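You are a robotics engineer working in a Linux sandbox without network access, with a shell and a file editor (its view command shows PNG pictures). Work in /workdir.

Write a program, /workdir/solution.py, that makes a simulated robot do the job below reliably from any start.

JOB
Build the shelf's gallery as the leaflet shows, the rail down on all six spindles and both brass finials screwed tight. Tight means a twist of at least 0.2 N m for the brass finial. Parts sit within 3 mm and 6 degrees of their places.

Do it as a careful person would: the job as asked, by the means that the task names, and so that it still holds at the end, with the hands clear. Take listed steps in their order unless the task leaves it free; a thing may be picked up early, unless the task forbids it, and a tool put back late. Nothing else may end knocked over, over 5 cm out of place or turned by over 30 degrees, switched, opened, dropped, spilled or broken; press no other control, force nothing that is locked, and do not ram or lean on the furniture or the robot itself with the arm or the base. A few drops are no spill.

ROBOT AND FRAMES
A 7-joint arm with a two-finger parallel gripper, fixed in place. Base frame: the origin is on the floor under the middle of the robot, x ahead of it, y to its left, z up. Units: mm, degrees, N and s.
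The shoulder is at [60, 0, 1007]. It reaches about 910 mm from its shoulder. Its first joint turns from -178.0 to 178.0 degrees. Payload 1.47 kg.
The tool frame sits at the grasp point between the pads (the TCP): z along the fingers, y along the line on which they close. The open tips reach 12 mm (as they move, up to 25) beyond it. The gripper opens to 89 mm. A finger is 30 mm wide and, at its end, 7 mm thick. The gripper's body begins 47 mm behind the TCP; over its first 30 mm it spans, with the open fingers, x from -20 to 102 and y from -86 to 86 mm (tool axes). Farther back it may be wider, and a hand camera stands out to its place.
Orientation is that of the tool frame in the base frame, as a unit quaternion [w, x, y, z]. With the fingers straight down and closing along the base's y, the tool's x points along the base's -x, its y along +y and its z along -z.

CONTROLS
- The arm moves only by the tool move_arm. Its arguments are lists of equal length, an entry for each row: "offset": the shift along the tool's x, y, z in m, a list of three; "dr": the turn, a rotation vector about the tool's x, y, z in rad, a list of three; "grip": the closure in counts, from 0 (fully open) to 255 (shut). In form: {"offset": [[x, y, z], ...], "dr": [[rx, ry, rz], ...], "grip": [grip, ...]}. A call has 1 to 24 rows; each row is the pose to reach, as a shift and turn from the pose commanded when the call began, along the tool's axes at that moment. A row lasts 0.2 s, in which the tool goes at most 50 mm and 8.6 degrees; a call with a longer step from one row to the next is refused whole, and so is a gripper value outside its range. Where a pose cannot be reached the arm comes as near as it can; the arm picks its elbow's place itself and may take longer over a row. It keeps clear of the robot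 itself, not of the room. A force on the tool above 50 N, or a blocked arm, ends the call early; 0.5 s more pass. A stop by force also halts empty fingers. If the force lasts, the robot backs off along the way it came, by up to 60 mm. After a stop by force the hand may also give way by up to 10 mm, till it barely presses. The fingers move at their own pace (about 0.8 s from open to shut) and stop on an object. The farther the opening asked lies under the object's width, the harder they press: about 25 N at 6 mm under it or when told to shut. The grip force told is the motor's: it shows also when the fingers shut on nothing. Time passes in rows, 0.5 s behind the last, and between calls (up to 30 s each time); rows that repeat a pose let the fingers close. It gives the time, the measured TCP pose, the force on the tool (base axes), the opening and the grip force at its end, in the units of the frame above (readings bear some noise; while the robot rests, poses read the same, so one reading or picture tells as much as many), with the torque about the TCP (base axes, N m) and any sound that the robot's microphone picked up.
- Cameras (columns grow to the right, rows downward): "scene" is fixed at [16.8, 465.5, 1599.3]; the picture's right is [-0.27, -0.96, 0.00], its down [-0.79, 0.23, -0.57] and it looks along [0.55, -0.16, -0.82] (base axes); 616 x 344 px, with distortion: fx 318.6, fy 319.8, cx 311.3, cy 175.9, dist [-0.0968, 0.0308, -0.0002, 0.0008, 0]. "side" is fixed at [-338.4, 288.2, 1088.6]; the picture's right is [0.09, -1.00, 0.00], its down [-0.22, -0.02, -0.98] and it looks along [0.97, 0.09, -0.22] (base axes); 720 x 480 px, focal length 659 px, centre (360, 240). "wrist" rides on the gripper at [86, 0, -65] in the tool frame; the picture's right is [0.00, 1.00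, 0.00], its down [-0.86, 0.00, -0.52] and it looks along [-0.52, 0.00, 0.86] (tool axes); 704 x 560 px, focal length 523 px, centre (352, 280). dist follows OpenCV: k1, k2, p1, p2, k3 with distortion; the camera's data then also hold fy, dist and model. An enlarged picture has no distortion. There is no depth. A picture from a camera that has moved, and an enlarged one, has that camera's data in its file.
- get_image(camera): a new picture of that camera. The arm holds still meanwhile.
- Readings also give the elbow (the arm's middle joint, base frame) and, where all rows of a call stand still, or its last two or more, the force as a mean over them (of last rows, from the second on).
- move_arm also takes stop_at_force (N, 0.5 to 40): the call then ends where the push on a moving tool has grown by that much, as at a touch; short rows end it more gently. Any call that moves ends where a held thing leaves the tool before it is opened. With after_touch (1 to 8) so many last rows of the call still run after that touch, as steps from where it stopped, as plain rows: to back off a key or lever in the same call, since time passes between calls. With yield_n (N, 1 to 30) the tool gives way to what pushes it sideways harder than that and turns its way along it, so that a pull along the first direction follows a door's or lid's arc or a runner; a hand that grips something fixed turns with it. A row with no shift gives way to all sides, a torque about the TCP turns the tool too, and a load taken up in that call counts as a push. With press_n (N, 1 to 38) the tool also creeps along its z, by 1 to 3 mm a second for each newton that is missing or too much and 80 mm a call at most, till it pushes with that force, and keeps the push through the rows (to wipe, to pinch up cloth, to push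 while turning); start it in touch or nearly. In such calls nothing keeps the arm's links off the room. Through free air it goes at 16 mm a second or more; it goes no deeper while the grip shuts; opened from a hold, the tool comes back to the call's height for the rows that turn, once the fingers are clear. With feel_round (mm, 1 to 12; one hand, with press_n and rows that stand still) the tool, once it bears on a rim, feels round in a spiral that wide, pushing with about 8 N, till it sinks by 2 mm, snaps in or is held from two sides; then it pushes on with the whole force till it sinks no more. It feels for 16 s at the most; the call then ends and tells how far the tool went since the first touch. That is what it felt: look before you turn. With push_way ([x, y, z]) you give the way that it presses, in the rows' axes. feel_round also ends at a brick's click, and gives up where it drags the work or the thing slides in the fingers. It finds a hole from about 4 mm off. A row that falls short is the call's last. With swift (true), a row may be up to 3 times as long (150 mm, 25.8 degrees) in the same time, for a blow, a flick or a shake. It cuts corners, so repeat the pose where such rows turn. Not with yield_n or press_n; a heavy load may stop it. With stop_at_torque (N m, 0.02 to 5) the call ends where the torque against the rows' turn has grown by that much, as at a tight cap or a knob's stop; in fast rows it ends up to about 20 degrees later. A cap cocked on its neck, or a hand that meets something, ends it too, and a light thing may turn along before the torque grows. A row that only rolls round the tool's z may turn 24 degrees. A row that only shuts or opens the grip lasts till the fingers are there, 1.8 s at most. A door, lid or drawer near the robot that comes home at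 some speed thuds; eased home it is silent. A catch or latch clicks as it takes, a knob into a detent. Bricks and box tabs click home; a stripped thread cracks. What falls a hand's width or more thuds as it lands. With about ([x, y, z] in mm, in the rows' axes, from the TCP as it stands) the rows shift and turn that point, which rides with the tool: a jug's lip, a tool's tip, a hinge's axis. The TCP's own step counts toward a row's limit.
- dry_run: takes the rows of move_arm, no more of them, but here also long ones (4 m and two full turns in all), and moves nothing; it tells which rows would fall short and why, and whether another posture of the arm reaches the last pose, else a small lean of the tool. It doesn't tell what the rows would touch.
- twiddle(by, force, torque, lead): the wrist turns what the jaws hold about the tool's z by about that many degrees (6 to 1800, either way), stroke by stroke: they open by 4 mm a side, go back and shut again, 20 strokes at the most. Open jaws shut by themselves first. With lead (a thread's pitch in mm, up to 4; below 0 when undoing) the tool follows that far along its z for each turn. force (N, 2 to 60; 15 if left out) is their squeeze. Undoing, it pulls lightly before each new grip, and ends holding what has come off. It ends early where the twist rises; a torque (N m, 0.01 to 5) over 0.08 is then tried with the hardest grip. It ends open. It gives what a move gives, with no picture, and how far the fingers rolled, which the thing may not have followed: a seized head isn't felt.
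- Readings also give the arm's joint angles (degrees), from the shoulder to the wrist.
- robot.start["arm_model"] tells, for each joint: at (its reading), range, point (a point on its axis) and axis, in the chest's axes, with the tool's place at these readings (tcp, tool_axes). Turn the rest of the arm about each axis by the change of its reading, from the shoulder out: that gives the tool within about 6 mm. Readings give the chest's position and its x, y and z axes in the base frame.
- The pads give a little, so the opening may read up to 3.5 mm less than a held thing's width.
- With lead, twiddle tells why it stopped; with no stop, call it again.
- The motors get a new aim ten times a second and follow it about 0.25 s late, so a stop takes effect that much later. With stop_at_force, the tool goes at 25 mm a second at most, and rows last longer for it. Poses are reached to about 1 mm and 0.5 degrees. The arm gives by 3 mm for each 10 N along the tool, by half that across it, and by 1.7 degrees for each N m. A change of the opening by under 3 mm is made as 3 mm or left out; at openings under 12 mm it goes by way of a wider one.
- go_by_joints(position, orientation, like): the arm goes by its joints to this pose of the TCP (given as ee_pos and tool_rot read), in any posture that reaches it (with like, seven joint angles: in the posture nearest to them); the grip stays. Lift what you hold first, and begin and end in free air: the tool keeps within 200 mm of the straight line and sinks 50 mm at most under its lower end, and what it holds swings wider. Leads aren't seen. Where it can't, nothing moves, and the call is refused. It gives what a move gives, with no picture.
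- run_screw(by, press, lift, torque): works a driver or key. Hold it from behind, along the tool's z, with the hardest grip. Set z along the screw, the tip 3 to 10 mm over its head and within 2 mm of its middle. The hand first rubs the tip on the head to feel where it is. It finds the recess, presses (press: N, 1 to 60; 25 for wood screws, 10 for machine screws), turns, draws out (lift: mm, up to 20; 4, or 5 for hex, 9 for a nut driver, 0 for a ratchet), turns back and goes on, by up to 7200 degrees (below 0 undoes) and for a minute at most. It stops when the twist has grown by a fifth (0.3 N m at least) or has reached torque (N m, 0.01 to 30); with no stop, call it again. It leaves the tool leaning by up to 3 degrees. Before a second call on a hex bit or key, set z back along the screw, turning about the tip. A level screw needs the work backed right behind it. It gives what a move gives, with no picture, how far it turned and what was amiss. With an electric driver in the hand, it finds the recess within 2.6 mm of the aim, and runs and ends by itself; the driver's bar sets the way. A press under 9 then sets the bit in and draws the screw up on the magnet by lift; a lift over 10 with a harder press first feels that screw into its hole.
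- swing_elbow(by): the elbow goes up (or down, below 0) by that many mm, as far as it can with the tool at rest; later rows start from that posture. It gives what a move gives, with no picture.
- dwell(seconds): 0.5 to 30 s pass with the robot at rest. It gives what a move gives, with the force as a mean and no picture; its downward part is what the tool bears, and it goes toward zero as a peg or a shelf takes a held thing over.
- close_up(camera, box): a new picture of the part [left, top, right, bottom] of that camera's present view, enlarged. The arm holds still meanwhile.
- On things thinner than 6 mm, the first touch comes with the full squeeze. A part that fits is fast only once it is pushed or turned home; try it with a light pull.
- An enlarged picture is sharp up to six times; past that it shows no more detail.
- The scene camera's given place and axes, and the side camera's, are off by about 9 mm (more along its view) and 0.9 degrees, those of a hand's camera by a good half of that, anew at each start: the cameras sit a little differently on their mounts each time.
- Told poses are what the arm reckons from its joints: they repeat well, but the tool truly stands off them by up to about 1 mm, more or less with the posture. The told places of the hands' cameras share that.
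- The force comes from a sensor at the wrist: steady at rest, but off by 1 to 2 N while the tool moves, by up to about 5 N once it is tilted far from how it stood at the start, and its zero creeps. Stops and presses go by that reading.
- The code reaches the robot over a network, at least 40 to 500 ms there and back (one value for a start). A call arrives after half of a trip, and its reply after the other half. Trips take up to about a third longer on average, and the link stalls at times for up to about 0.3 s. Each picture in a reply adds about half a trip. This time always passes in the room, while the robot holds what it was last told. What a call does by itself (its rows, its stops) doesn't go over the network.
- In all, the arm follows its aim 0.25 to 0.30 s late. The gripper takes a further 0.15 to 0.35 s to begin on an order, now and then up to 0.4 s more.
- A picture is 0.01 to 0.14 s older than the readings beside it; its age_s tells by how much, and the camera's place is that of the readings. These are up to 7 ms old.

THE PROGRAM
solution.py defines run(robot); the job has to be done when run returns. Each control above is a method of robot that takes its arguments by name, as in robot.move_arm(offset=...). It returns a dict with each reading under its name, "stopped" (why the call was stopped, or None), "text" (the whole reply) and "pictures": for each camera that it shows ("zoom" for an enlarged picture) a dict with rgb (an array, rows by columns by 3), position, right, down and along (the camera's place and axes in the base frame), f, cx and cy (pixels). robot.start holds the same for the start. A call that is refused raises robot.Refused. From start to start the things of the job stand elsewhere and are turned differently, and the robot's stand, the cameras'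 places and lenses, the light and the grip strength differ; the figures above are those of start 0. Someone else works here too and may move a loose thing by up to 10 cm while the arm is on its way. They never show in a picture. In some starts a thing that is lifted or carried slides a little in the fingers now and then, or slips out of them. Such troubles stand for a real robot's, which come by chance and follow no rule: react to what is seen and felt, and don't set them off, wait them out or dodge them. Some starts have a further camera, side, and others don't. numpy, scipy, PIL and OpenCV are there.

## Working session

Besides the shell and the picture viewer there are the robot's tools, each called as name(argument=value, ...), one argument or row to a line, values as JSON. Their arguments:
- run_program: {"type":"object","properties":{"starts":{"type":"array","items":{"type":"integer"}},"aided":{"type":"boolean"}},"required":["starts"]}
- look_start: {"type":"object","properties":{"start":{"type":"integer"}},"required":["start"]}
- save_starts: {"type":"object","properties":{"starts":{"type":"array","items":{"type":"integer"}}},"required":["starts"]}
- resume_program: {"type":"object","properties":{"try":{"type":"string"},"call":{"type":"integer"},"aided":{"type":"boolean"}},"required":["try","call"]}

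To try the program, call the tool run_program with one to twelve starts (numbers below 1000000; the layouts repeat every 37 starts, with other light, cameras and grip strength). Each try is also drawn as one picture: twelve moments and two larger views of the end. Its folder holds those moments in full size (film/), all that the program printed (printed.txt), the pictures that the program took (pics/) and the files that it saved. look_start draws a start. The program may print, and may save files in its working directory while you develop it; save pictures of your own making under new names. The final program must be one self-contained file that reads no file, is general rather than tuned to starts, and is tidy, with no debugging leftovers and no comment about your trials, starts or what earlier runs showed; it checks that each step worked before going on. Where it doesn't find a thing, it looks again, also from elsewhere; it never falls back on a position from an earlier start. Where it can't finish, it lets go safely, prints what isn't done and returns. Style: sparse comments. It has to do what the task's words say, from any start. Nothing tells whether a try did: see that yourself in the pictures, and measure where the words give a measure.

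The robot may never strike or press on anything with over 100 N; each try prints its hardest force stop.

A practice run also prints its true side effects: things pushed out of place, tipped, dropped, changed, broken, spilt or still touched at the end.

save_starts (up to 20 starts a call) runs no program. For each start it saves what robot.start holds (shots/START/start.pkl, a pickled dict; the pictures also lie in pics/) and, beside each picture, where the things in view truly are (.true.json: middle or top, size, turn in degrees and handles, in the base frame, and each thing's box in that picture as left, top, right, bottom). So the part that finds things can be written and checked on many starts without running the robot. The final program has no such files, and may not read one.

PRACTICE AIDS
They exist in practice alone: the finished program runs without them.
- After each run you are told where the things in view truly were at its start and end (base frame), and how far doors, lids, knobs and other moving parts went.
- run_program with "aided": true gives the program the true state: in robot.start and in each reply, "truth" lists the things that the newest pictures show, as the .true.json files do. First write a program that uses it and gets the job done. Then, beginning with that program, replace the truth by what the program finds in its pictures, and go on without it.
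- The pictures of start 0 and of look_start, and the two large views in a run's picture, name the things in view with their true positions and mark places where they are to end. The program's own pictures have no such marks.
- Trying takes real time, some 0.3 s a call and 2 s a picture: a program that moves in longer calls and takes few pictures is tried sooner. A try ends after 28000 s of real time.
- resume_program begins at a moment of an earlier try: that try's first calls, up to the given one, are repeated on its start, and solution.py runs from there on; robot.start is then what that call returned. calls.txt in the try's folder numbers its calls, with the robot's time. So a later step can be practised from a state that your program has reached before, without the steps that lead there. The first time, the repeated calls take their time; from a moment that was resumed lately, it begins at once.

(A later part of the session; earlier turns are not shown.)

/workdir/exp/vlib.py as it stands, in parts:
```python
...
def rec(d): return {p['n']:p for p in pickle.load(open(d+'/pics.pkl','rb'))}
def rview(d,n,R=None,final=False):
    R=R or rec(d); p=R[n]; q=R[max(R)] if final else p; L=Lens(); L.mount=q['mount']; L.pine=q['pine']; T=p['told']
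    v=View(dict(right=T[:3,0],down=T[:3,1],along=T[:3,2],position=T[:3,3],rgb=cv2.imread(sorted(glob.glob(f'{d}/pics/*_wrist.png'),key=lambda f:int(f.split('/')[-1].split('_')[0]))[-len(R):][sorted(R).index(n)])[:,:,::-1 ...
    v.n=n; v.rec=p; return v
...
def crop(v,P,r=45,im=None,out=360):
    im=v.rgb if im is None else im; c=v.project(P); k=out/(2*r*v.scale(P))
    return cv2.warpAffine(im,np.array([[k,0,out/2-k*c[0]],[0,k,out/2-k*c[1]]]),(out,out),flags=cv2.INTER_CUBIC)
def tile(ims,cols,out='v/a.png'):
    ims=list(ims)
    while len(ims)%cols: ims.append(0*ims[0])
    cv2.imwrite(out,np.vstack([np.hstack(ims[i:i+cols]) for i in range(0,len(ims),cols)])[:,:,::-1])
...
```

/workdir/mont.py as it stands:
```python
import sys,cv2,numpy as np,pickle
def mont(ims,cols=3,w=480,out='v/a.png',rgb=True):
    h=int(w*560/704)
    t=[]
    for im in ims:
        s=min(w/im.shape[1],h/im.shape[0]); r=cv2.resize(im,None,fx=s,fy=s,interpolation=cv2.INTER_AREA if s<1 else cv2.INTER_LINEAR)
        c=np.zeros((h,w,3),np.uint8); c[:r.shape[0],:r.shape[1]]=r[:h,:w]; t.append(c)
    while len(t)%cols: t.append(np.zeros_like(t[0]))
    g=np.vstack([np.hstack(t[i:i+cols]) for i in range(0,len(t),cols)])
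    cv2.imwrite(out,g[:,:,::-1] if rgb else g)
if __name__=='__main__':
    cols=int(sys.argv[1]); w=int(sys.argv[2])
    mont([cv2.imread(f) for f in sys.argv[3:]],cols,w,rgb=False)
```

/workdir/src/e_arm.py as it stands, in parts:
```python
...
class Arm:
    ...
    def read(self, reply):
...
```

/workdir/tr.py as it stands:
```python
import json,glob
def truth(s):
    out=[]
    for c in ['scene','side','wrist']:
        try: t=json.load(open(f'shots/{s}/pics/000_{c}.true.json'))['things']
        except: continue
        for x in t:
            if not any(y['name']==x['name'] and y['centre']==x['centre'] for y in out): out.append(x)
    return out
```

```bash
cd /workdir && sed -n '/^def find_boards/,$p' src/f_find.py | sed -n '18,$p'; python3 - <<'E'
exec(open('exp/vlib.py').read())
ims=[]
for d,ns,P in (('runs/047_start76',(342,346,351),[626,276,758]),('runs/047_start70',(301,303,307,395,397),[451,288,758])):
    R=rec(d)
    for n in ns: ims.append(crop(rview(d,n,R),np.array(P,float),32,out=330))
tile(ims,4)
E
```

```text
def templates(view, kind, R, P, scale, size):
    """A part's silhouette and the band round it, drawn at scale pixels per millimetre."""
    shrink = scale / view.scale(P)
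    shapes = [(view.project(apply(pose(R, P), p)) - view.project(P)) * shrink + size for p in kind.rough]
    inside = paint((2 * size + 1,) * 2, shapes)
    band = cv2.dilate(inside, np.ones((7, 7), np.uint8)) - cv2.dilate(inside, np.ones((3, 3), np.uint8))
    return inside.astype(np.float32), band.astype(np.float32)


def guesses(tint):
    """The ways in which a part of that colour may rest: kind, turn and height of its middle above the support."""
    for kind in (WHITE, GREEN, POST, FINIAL):
        if kind.tint == tint:
            yield kind, np.eye(3), -kind.foot + (10 if kind in (WHITE, GREEN) else 0)
            for tilt in kind.tilts:
                for deg in range(0, 180, 15) if kind.reversible else range(0, 360, 30):
                    yield kind, turn(UP, deg) @ turn([0, 1, 0], tilt), kind.resting_height(tilt)


def best_guesses(layers, tint, around, reach, table):
    """The parts of that colour near a point that explain most of the pictures, and how well they do."""
    scale, size = 0.7, 32
    half = size + int((reach + 30) * scale)
    span = np.arange(-reach, reach + 1, 1.5)
    grid = box(span, span, (0, BOARD_HEIGHT, SHELF_HEIGHT)).reshape(len(span), -1, 3) + [around[0], around[1], table]
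    patches = []
    for view, (evidence, own, unknown) in layers.items():
        if view.inside(view.project(around), -20 * view.scale(around)):
            shrink = scale / view.scale(around)
            M = np.column_stack([np.eye(2) * shrink, half - view.project(around) * shrink])
            evidence, own, unknown = (cv2.warpAffine(a, M, (2 * half + 1,) * 2) for a in (evidence, own, unknown))
            patches.append((view, M, (evidence * unknown, own * unknown, unknown)))
    found = []
    for kind, R, height in guesses(tint) if patches else ():
        score = seen = whole = 0
        for view, M, (evidence, own, known) in patches:
            inside, band = templates(view, kind, R, np.array([around[0], around[1], table + 5 + height]), scale, size)
            uv = view.project(grid + height * UP) @ M[:, :2].T + M[:, 2] - size
            gain, spill, area = (cv2.matchTemplate(a, b, cv2.TM_CCORR) for a, b in ((evidence, inside), (own, band), (known, inside)))
            score = score + sample(gain - 0.8 * spill * area / band.sum(), uv)
            seen, whole = seen + sample(area, uv), max(whole, inside.sum())
        if kind.pegged and R[2, 2] == 1:
            score = score * (grid[..., 2] == table + BOARD_HEIGHT)
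        i = np.unravel_index(np.argmax(score), grid.shape[:2])
        found.append((score[i], Part(kind, pose(R, grid[i] + height * UP)), score[i] / max(seen[i], whole)))
    found.sort(key=lambda f: -f[0])
    return [(part, quality) for score, part, quality in found[:8] if score > 0.7 * found[0][0] and quality > 0.15]


def identify(views, layers, tint, around, table, space):
    """The part of that colour near a point, or None."""
    options = best_guesses(layers, tint, around, 40, table)
    options = options and best_guesses(layers, tint, options[0][0].centre, 10, table)
    fits = [(*fit_part(views, part, (4, 2, 1.2), space=space), quality) for part, quality in options]
    fits = [(share + 0.3 * quality, part) for part, share, quality in fits
            if share > (0.38 if tint == 'brass' else 0.5) + 1.2 * max(0, 0.35 - quality)]
    return max(fits, key=lambda f: f[0])[1] if fits else None


def find_parts(views, known, table, top, space=None):
    """The loose turned parts in the pictures; known lists the pose and pieces of what isn't one."""
    unknown = {view: view.free.astype(np.float32) for view in views}

    def explain(T, pieces, margin):
        for view in views:
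            unknown[view] *= 1 - cv2.dilate(silhouette(view, T, pieces), np.ones((int(2 * margin * view.scale(T[:3, 3])) | 1,) * 2, np.uint8))

    for T, pieces in known:
        explain(T, pieces, 3)
    parts = []
    for tint in ('green', 'brass', 'white'):
        seeds, layers = [], {}
        for view in views:
            own = view.colour(tint)
            other = np.max([view.colour(t) for t in ('green', 'brass', 'white') if t != tint], 0)
            layers[view] = (2 * own - 1 + other * (1 - own), own, unknown[view])
            scale = view.scale(view.on_level(view.centre, table + 35))
            own = cv2.resize(own * unknown[view], None, fx=0.5 / scale, fy=0.5 / scale, interpolation=cv2.INTER_AREA)
            blob = cv2.GaussianBlur(own, (0, 0), 2.2) - cv2.GaussianBlur(own, (0, 0), 8)
            for v, u in np.argwhere((blob > 0.25) & (blob == cv2.dilate(blob, np.ones((7, 7), np.uint8)))):
                seeds.append((blob[v, u], view, (np.array([u, v]) + 0.5) * 2 * scale - 0.5))
        failed = []
        for _, view, uv in sorted(seeds, key=lambda seed: -seed[0]):
            around = view.on_level(uv, table + (15 if tint == 'brass' else 35))
            while lookup(unknown[view], uv) and within(top, around) > -25 and not any(norm(around - P) < 15 for P in failed):
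                part = identify(views, layers, tint, around, table, space)
                if part and within(top, part.centre) > -5 and all(norm(part.centre - p.centre) > 10 for p in parts):
                    parts.append(part)
                    explain(part.pose, part.kind.rough, 2)
                else:
                    failed.append(around)
    return parts
```

View /workdir/v/a.png

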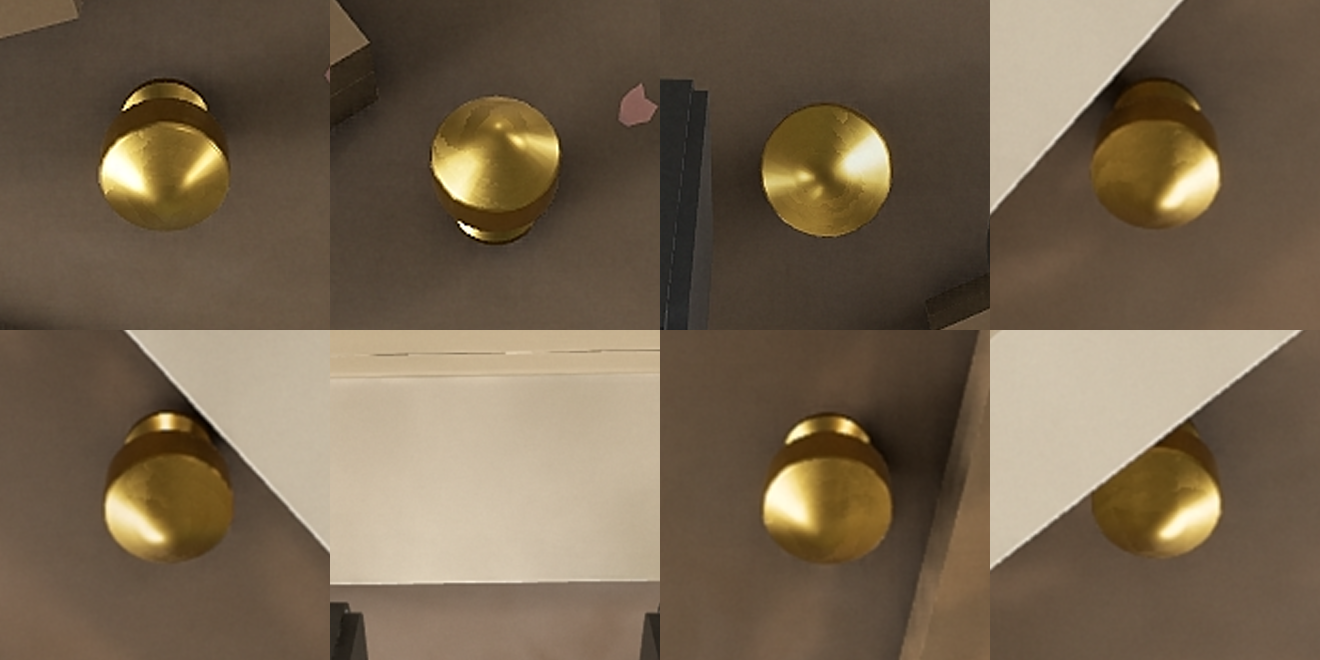

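```bash
cd /workdir && ls && wc -l src/*.py && cat build.sh
```

```text
__pycache__
build.sh
ed.py
exp
lg
log.txt
mont.py
pics
resume.py
runs
shots
sm
solution.py
src
start0
tr.py
v
   162 src/a_base.py
   282 src/b_vision.py
    59 src/c_kinds.py
   101 src/d_space.py
   249 src/e_arm.py
   359 src/f_find.py
   300 src/g_scene.py
   226 src/h_plan.py
   429 src/i_job.py
  2167 total
#!/bin/bash
# ./build.sh            -> final solution.py ; ./build.sh dev [exp/x.py] -> with logging
cd /workdir; cat src/[a-y]_*.py > solution.py
[ "$1" = dev ] && cat exp/dev.py $2 >> solution.py
python3 -m py_compile solution.py && wc -l solution.py
```

```bash
cd /workdir && cat src/f_find.py
```

```text
class Part:
    def __init__(self, kind, T):
        self.kind, self.pose = kind, T

    @property
    def centre(self):
        return self.pose[:3, 3]

    @property
    def axis(self):
        return self.pose[:3, 2]


def hole_contour(view, T, centres, radius):
    points, normals = [np.zeros((0, 3))], [np.zeros((0, 2))]
    for centre in centres:
        rim = ring(radius, 0, 16) + centre
        if view.sees(apply(T, rim), 6).all():
            points.append(rim)
            normals.append(unit(view.project(apply(T, rim + ring(0.1, 0, 16))) - view.project(apply(T, rim))))
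    return np.vstack(points), np.vstack(normals), 'dark'


def visible(view, T, contour, space=None, skip=()):
    """The contour without what the fingers or other things hide."""
    out = []
    for points, normals, tint in contour:
        world = apply(T, points)
        keep = view.sees(world, 4)
        if space and keep.any():
            keep[keep] = ~space.hidden(view.eye, world[keep], skip)
        out.append((points[keep], normals[keep], tint))
    return out


def fit_block(views, T0, corners, tint, reaches, spreads=(6, 6, 1.5, 3), space=None, skip=()):
    """Fits a box that lies flat."""
    return fit(lambda x: slid(T0, x), spreads, views,
               lambda view, T: visible(view, T, [(*outline(view, T, [corners], 5), tint)], space, skip), reaches)


def fit_part(views, part, reaches, spreads=(5, 5, 5, 12, 12), space=None, skip=()):
    T, share = fit(lambda x: nudged(part.pose, x), spreads, views,
                   lambda view, T: visible(view, T, part.kind.contour(view, T), space, [part, *skip]), reaches)
    return Part(part.kind, T), share


def fit_held(view, kind, hold):
    """A part's pose in the fingers and the share of its edges that show; it may have slid or swung from hold."""
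    expected = len(kind.creases(view, view.tool @ hold)[0][0])

    def fitted(start, spreads, reaches=(0.9, 0.6, 0.4)):
        T, share = fit(lambda x: view.tool @ nudged(start, x), spreads, [view], kind.creases, reaches)
        (points, normals, _), found = kind.creases(view, T)[0], inv(view.tool) @ T
        if len(points) < 12:
            return -math.inf, found, 0.0
        offset, strength = find_edges(view, view.project(apply(T, points)), normals, None, 2.0)
        match = np.mean(np.exp(-0.8 * offset ** 2) * ramp(strength, 0.01, 0.05)) * math.sqrt(len(points) / max(len(points), expected))
        return match - 0.012 * np.log1p(np.square(gap(found, hold)) / 2.25).sum(), found, share

    slopes = [cv2.Sobel(cv2.GaussianBlur(view.logs.mean(2), (0, 0), 0.9), cv2.CV_32F, *d) for d in ((1, 0), (0, 1))]
    slides = box(np.arange(-8, 8.1, 0.7), [0], np.arange(-16, 16.1, 0.7))

    def best_slide(deg):
        start = nudged(hold, [0, 0, 0, 0, deg])
        points, normals, _ = kind.creases(view, view.tool @ start)[0]
        if len(points) < 12:
            return 0.0, start
        uv, (nu, nv) = view.project(apply(view.tool @ start, points + slides[:, None])), normals.T
        du, dv = (sample(g, uv) for g in slopes)
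        edge = np.clip(np.abs(du * nu + dv * nv) - 1.5 * np.abs(du * nv - dv * nu), 0, 0.15)
        score = np.mean(edge * view.inside(uv), 1)
        return score.max(), nudged(start, slides[score.argmax()])

    swung = [start for _, start in sorted(map(best_slide, np.arange(-40, 41, 2.5)), key=lambda r: -r[0])[:8]]
    options = [fitted(hold, (0.4, 0.5, 0.4, 0.5, 0.7))] + [fitted(start, (2, 0.5, 2, 0.5, 0.7)) for start in (hold, best_slide(0)[1])]
    options += [fitted(start, (6, 0.5, 6, 0.7, 8), (0.9, 0.6, 0.4, 0.4, 0.4)) for start in [hold] + swung]
    return max(options, key=lambda o: o[0])[1:]


def find_row(views, level, seated, railed):
    """Roughly where the shelf's row is, from its holes and rods and from what already stands on it."""
    plan = Plan(views, level)
    if railed:
        return plan.match(rail_pattern(plan, level + 66), level, range(0, 180, 1))

    def widened(image_of, z):
        def image(view):
            scale = view.scale(view.on_level(view.centre, level))
            return cv2.dilate(image_of(view, scale), np.ones((int(12 * scale) | 1,) * 2, np.uint8))
        return plan.layer(image, level + z)

    holes = widened(lambda view, scale: ramp(view.spots(scale), 0.4, 0.7), 0)
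    layers = {tint: widened(lambda view, _: view.colour(tint), 40) for tint in ('brass', 'green', 'white')}
    terms = []
    for k, (x, _, _) in enumerate(SLOTS):
        layer = layers[ROW[k].tint] if k in seated else layers['brass'] if ROW[k] is POST else holes
        terms.append((layer, 1 / 8, (x - 3, x + 3, -3, 3)))
        terms += [(layer, -1 / 16, (x + d - 3, x + d + 3, -3, 3)) for d in (-26, 26)]
    terms.append((layers['white'], -0.5 * (not seated), (-150, 150, -8, 8)))
    return plan.match(terms, level, np.arange(0, 360 if seated else 180, 1.5))


def hole_centres(view, row):
    """The slots whose holes show in a picture, with the holes' middles."""
    scale = view.scale(row[:3, 3])
    spots = view.spots(scale) * view.free
    _, _, stats, centres = cv2.connectedComponentsWithStats((spots > 0.4).astype(np.uint8))
    area, longest = stats[:, 4] / scale ** 2, stats[:, 2:4].max(1) / scale
    centres = centres[(area > 12) & (area < 70) & (longest < 12)]
    out = []
    for slot in SLOTS[1:-1]:
        P = apply(row, slot)
        off = np.linalg.norm(view.on_level(centres, P[2]) - P, axis=1)
        if len(off) and off.min() < 20:
            middle = centres[off.argmin()]
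            rim = view.project(P + ring(HOLE_RADIUS, 0, 24)) - view.project(P)
            normals = unit(np.roll(rim, -1, 0) - np.roll(rim, 1, 0))[:, ::-1] * [-1, 1]
            for _ in range(2):
                offset, _ = find_edges(view, middle + rim, normals, 'dark', 2)
                middle = middle + np.linalg.lstsq(normals, offset, rcond=None)[0]
            if view.sees(view.on_level(middle + 1.5 * rim, P[2]), 2).all():
                out.append((slot, middle))
    return out


def calibrate(views, row):
    """The camera's mount and the row's pose, from the holes seen from several sides, and the fit's error in pixels."""
    sightings = [(view, slot, uv) for view in views for slot, uv in hole_centres(view, row)]
    if len(sightings) < 14:
        return np.eye(4), row, math.inf

    def misses(x):
        mount, T = nudged(np.eye(4), x[:6]), slid(row, x[6:])
        seen = [(view, apply(inv(view.told @ mount) @ T, slot), uv) for view, slot, uv in sightings]
        return np.concatenate([c[:2] / c[2] * view.f + view.centre - uv for view, c, uv in seen] + [x[:3] / 30])

    result = least_squares(misses, np.zeros(10), loss='soft_l1', f_scale=0.5)
    return nudged(np.eye(4), result.x[:6]), slid(row, result.x[6:]), np.percentile(np.abs(result.fun), 85)


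def rail_pattern(plan, level):
    white = plan.layer(lambda view: view.colour('white'), level)
    return [(white, 1, (-197, 197, -6, 6))] + [(white, -0.5, (-200, 200, y, y + 10)) for y in (-28, 18)] \
        + [(white, -0.05, (x, x + 15, -6, 6)) for x in (-218, 203)]


def rail_contour(view, T):
    """The rail's outline, the edge between the two long faces that show, and its end holes."""
    eye, half = apply(inv(T), view.eye), RAIL.max(0)
    corner = np.sign(eye) * half
    contour = [(*outline(view, T, [RAIL], 3), 'white')]
    if np.all(np.abs(eye[1:]) - half[1:] > 0.12 * norm(eye[1:])):
        points = box(np.arange(-195, 196, 4), [corner[1]], [corner[2]])
        along = view.project(apply(T, points + [1, 0, 0])) - view.project(apply(T, points))
        seen = view.inside(view.project(apply(T, points)), 4)
        contour.append((points[seen], unit(along[seen])[:, ::-1] * [1, -1], None))
    ends = [P for P in SLOTS[::7] + [0, 0, corner[2]] if angle(eye - P, corner * UP) < 60]
    return contour + [hole_contour(view, T, ends, HOLE_RADIUS + 0.3)]


def rail_sections(views, T):
    """Poses near T, rolled and shifted across, in which the rail's long edges lie on edges in the pictures."""
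    span = np.arange(-24, 24.1, 0.5)
    grid = apply(T, box(np.arange(-190, 191, 10), span, span)).reshape(39, len(span) ** 2, 3)
    sections = []
    for view in views:
        uv = view.project(grid)[view.sees(grid[:, len(span) ** 2 // 2], 20)]
        if len(uv) > 4:
            slope = np.hypot(*np.gradient(view.logs.mean(2)))
            edges = np.sqrt(sample(slope, uv)).sum(0).reshape(len(span), -1)
            sections.append((edges - cv2.blur(edges, (11, 11)), apply(inv(T), view.eye)))
    shifts = box([0], span[26:-26], span[26:-26])
    rated = []
    for roll in range(0, 180, 5):
        corners = RAIL[:4] @ turn([1, 0, 0], roll).T
        score = np.zeros(len(shifts))
        for edges, eye in sections:
            for corner in sorted(corners, key=lambda c: -c[1:] @ eye[1:])[:3]:
                score += sample(edges, ((shifts + corner)[None, :, :0:-1] + 24) * 2)[0]
        rated.append((score.max(), nudged(T, [*shifts[score.argmax()], roll])))
    return [T] + [start for _, start in sorted(rated, key=lambda r: -r[0])[:10]]


def fit_rail(views, T0, space=None):
    """The rail's pose near T0, whatever its roll, and the share of its edges that show."""
    def fitted(start, reaches, edges):
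        return fit(lambda x: nudged(start, x), (8, 8, 8, 25, 3, 3), views,
                   lambda view, T: visible(view, T, rail_contour(view, T)[:edges], space, ['rail']), reaches)

    def best_near(*poses):
        return max((fitted(start, (2, 1.2, 0.8, 0.7), 3) for T in poses for start in rail_sections(views, T)), key=lambda r: r[1])

    best = best_near(T0, fitted(T0, (7, 4, 2), 1)[0])
    if best[1] < 0.8:
        best = best_near(best[0], *(nudged(T0, [0, 0, 0, 0, deg]) for deg in (-2, -1, 1, 2)))
    return best


def fit_held_rail(view, hold):
    """The rail's pose in the fingers and the share of its edges that show; its ends are out of sight."""
    def contour(view, T):
        # A camera that sits well to one side has that side's finger in front of the rail's edge.
        side = apply(inv(T), view.eye)[1]
        return [(points[keep], normals[keep], tint) for points, normals, tint in rail_contour(view, T)
                for keep in [view.sees(apply(T, points)) | (np.sign(points[:, 1]) * side < 8)]]

    def fitted(start):
        T, share = fit(lambda x: view.tool @ nudged(start, x), (0.01, 0.5, 3, 0.3, 3, 0.5), [view], contour, (3, 1.5, 0.8, 0.5))
        return inv(view.tool) @ T, share
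    starts = [turned(shifted(hold, z * UP), turn([0, 1, 0], deg), hold[:3, 3]) for z in (0, 5) for deg in (0, 6, -6, 14, -14)]
    return max(map(fitted, starts), key=lambda r: r[1] - 0.002 * sum(gap(r[0], hold)))


def find_table(plan, table):
    """The outline of as much of the table's top as the pictures show: the rectangle with the clearest border."""
    brown = cv2.blur(plan.layer(lambda view: view.colour('brown'), table), (7, 7))
    kernel, options = np.ones((11, 11), np.uint8), []
    for level in (0.15, 0.25, 0.35, 0.45, 0.6, 0.75):
        mask = cv2.morphologyEx((brown > level).astype(np.uint8), cv2.MORPH_OPEN, kernel)
        _, labels, stats, _ = cv2.connectedComponentsWithStats(mask)
        large = (stats[:, 4] * plan.CELL ** 2 > 20000)[labels] & (mask > 0)
        if large.any():
            corners = cv2.boxPoints(cv2.minAreaRect(plan.grid[large][:, :2].astype(np.float32)))
            inside = plan.cover(np.eye(4), np.column_stack([corners, np.zeros(4)]))
            border = 2.0 * inside - cv2.erode(inside, kernel) - cv2.dilate(inside, kernel)
            options.append((np.sum(border * brown), corners))
    if not options:
        raise Trouble('the table does not show')
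    return max(options, key=lambda o: o[0])[1]


def within(outline, P):
    """How far a point lies inside an outline."""
    return cv2.pointPolygonTest(outline, (float(P[0]), float(P[1])), True)


def find_leaflet(plan, table, shelf):
    def paper(view):
        size = int(14 * view.scale(view.on_level(view.centre, table))) | 1
        return cv2.morphologyEx(view.colour('white'), cv2.MORPH_CLOSE, np.ones((size, size), np.uint8))
    white = plan.layer(paper, table)
    terms = [(white, 0.6, (-205, 205, 3, 25)), (white, 0.4, (-205, 205, 25, 100)), (white, -1, (-210, 210, -25, -3)),
             (white, -0.1, (-240, -213, -10, 25)), (white, -0.1, (213, 240, -10, 25))]
    T, score = plan.match(terms, table, bearing(shelf[:3, 3]) - 90 + np.arange(-70, 71, 1.5))
    return T if score > 0.6 else None


def find_boards(plan, table, taken, rail):
    """The boards that show, as corners and pose; taken is where none can lie, rail where one may be hidden."""
    level = table + BOARD_HEIGHT
    grey = plan.layer(lambda view: view.colour('grey') + 0.8 * view.colour('white'), level)
    boards = []
    for corners in (SPINDLE_BOARD, SPINDLE_BOARD, RAIL_BOARD):
        x, y, _ = corners.max(0)
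        inner = np.where(rail, 0.6, grey * (1 - taken)).astype(np.float32)
        outer = np.where(rail | taken, 0.3, grey).astype(np.float32)
        T, score = plan.match([(inner, 1, (-x, x, -y, y))] + surround(outer, -1, x, y, 12), level, range(0, 180, 2))
        T, share = fit_block(plan.views, T, corners, 'grey', (5, 2.5, 1.5), (6, 6, 1, 3))
        if score > 0.1 and share > 0.25:
            boards.append((corners, T))
            taken = taken | plan.cover(T, corners)
    return boards


def templates(view, kind, R, P, scale, size):
    """A part's silhouette and the band round it, drawn at scale pixels per millimetre."""
    shrink = scale / view.scale(P)
    shapes = [(view.project(apply(pose(R, P), p)) - view.project(P)) * shrink + size for p in kind.rough]
    inside = paint((2 * size + 1,) * 2, shapes)
    band = cv2.dilate(inside, np.ones((7, 7), np.uint8)) - cv2.dilate(inside, np.ones((3, 3), np.uint8))
    return inside.astype(np.float32), band.astype(np.float32)


def guesses(tint):
    """The ways in which a part of that colour may rest: kind, turn and height of its middle above the support."""
    for kind in (WHITE, GREEN, POST, FINIAL):
        if kind.tint == tint:
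            yield kind, np.eye(3), -kind.foot + (10 if kind in (WHITE, GREEN) else 0)
            for tilt in kind.tilts:
                for deg in range(0, 180, 15) if kind.reversible else range(0, 360, 30):
                    yield kind, turn(UP, deg) @ turn([0, 1, 0], tilt), kind.resting_height(tilt)


def best_guesses(layers, tint, around, reach, table):
    """The parts of that colour near a point that explain most of the pictures, and how well they do."""
    scale, size = 0.7, 32
    half = size + int((reach + 30) * scale)
    span = np.arange(-reach, reach + 1, 1.5)
    grid = box(span, span, (0, BOARD_HEIGHT, SHELF_HEIGHT)).reshape(len(span), -1, 3) + [around[0], around[1], table]
    patches = []
    for view, (evidence, own, unknown) in layers.items():
        if view.inside(view.project(around), -20 * view.scale(around)):
            shrink = scale / view.scale(around)
            M = np.column_stack([np.eye(2) * shrink, half - view.project(around) * shrink])
            evidence, own, unknown = (cv2.warpAffine(a, M, (2 * half + 1,) * 2) for a in (evidence, own, unknown))
            patches.append((view, M, (evidence * unknown, own * unknown, unknown)))
    found = []
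    for kind, R, height in guesses(tint) if patches else ():
        score = seen = whole = 0
        for view, M, (evidence, own, known) in patches:
            inside, band = templates(view, kind, R, np.array([around[0], around[1], table + 5 + height]), scale, size)
            uv = view.project(grid + height * UP) @ M[:, :2].T + M[:, 2] - size
            gain, spill, area = (cv2.matchTemplate(a, b, cv2.TM_CCORR) for a, b in ((evidence, inside), (own, band), (known, inside)))
            score = score + sample(gain - 0.8 * spill * area / band.sum(), uv)
            seen, whole = seen + sample(area, uv), max(whole, inside.sum())
        if kind.pegged and R[2, 2] == 1:
            score = score * (grid[..., 2] == table + BOARD_HEIGHT)
        i = np.unravel_index(np.argmax(score), grid.shape[:2])
        found.append((score[i], Part(kind, pose(R, grid[i] + height * UP)), score[i] / max(seen[i], whole)))
    found.sort(key=lambda f: -f[0])
    return [(part, quality) for score, part, quality in found[:8] if score > 0.7 * found[0][0] and quality > 0.15]


def identify(views, layers, tint, around, table, space):
    """The part of that colour near a point, or None."""
    options = best_guesses(layers, tint, around, 40, table)
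    options = options and best_guesses(layers, tint, options[0][0].centre, 10, table)
    fits = [(*fit_part(views, part, (4, 2, 1.2), space=space), quality) for part, quality in options]
    fits = [(share + 0.3 * quality, part) for part, share, quality in fits
            if share > (0.38 if tint == 'brass' else 0.5) + 1.2 * max(0, 0.35 - quality)]
    return max(fits, key=lambda f: f[0])[1] if fits else None


def find_parts(views, known, table, top, space=None):
    """The loose turned parts in the pictures; known lists the pose and pieces of what isn't one."""
    unknown = {view: view.free.astype(np.float32) for view in views}

    def explain(T, pieces, margin):
        for view in views:
            unknown[view] *= 1 - cv2.dilate(silhouette(view, T, pieces), np.ones((int(2 * margin * view.scale(T[:3, 3])) | 1,) * 2, np.uint8))

    for T, pieces in known:
        explain(T, pieces, 3)
    parts = []
    for tint in ('green', 'brass', 'white'):
        seeds, layers = [], {}
        for view in views:
            own = view.colour(tint)
            other = np.max([view.colour(t) for t in ('green', 'brass', 'white') if t != tint], 0)
            layers[view] = (2 * own - 1 + other * (1 - own), own, unknown[view])
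            scale = view.scale(view.on_level(view.centre, table + 35))
            own = cv2.resize(own * unknown[view], None, fx=0.5 / scale, fy=0.5 / scale, interpolation=cv2.INTER_AREA)
            blob = cv2.GaussianBlur(own, (0, 0), 2.2) - cv2.GaussianBlur(own, (0, 0), 8)
            for v, u in np.argwhere((blob > 0.25) & (blob == cv2.dilate(blob, np.ones((7, 7), np.uint8)))):
                seeds.append((blob[v, u], view, (np.array([u, v]) + 0.5) * 2 * scale - 0.5))
        failed = []
        for _, view, uv in sorted(seeds, key=lambda seed: -seed[0]):
            around = view.on_level(uv, table + (15 if tint == 'brass' else 35))
            while lookup(unknown[view], uv) and within(top, around) > -25 and not any(norm(around - P) < 15 for P in failed):
                part = identify(views, layers, tint, around, table, space)
                if part and within(top, part.centre) > -5 and all(norm(part.centre - p.centre) > 10 for p in parts):
                    parts.append(part)
                    explain(part.pose, part.kind.rough, 2)
                else:
                    failed.append(around)
    return parts
```

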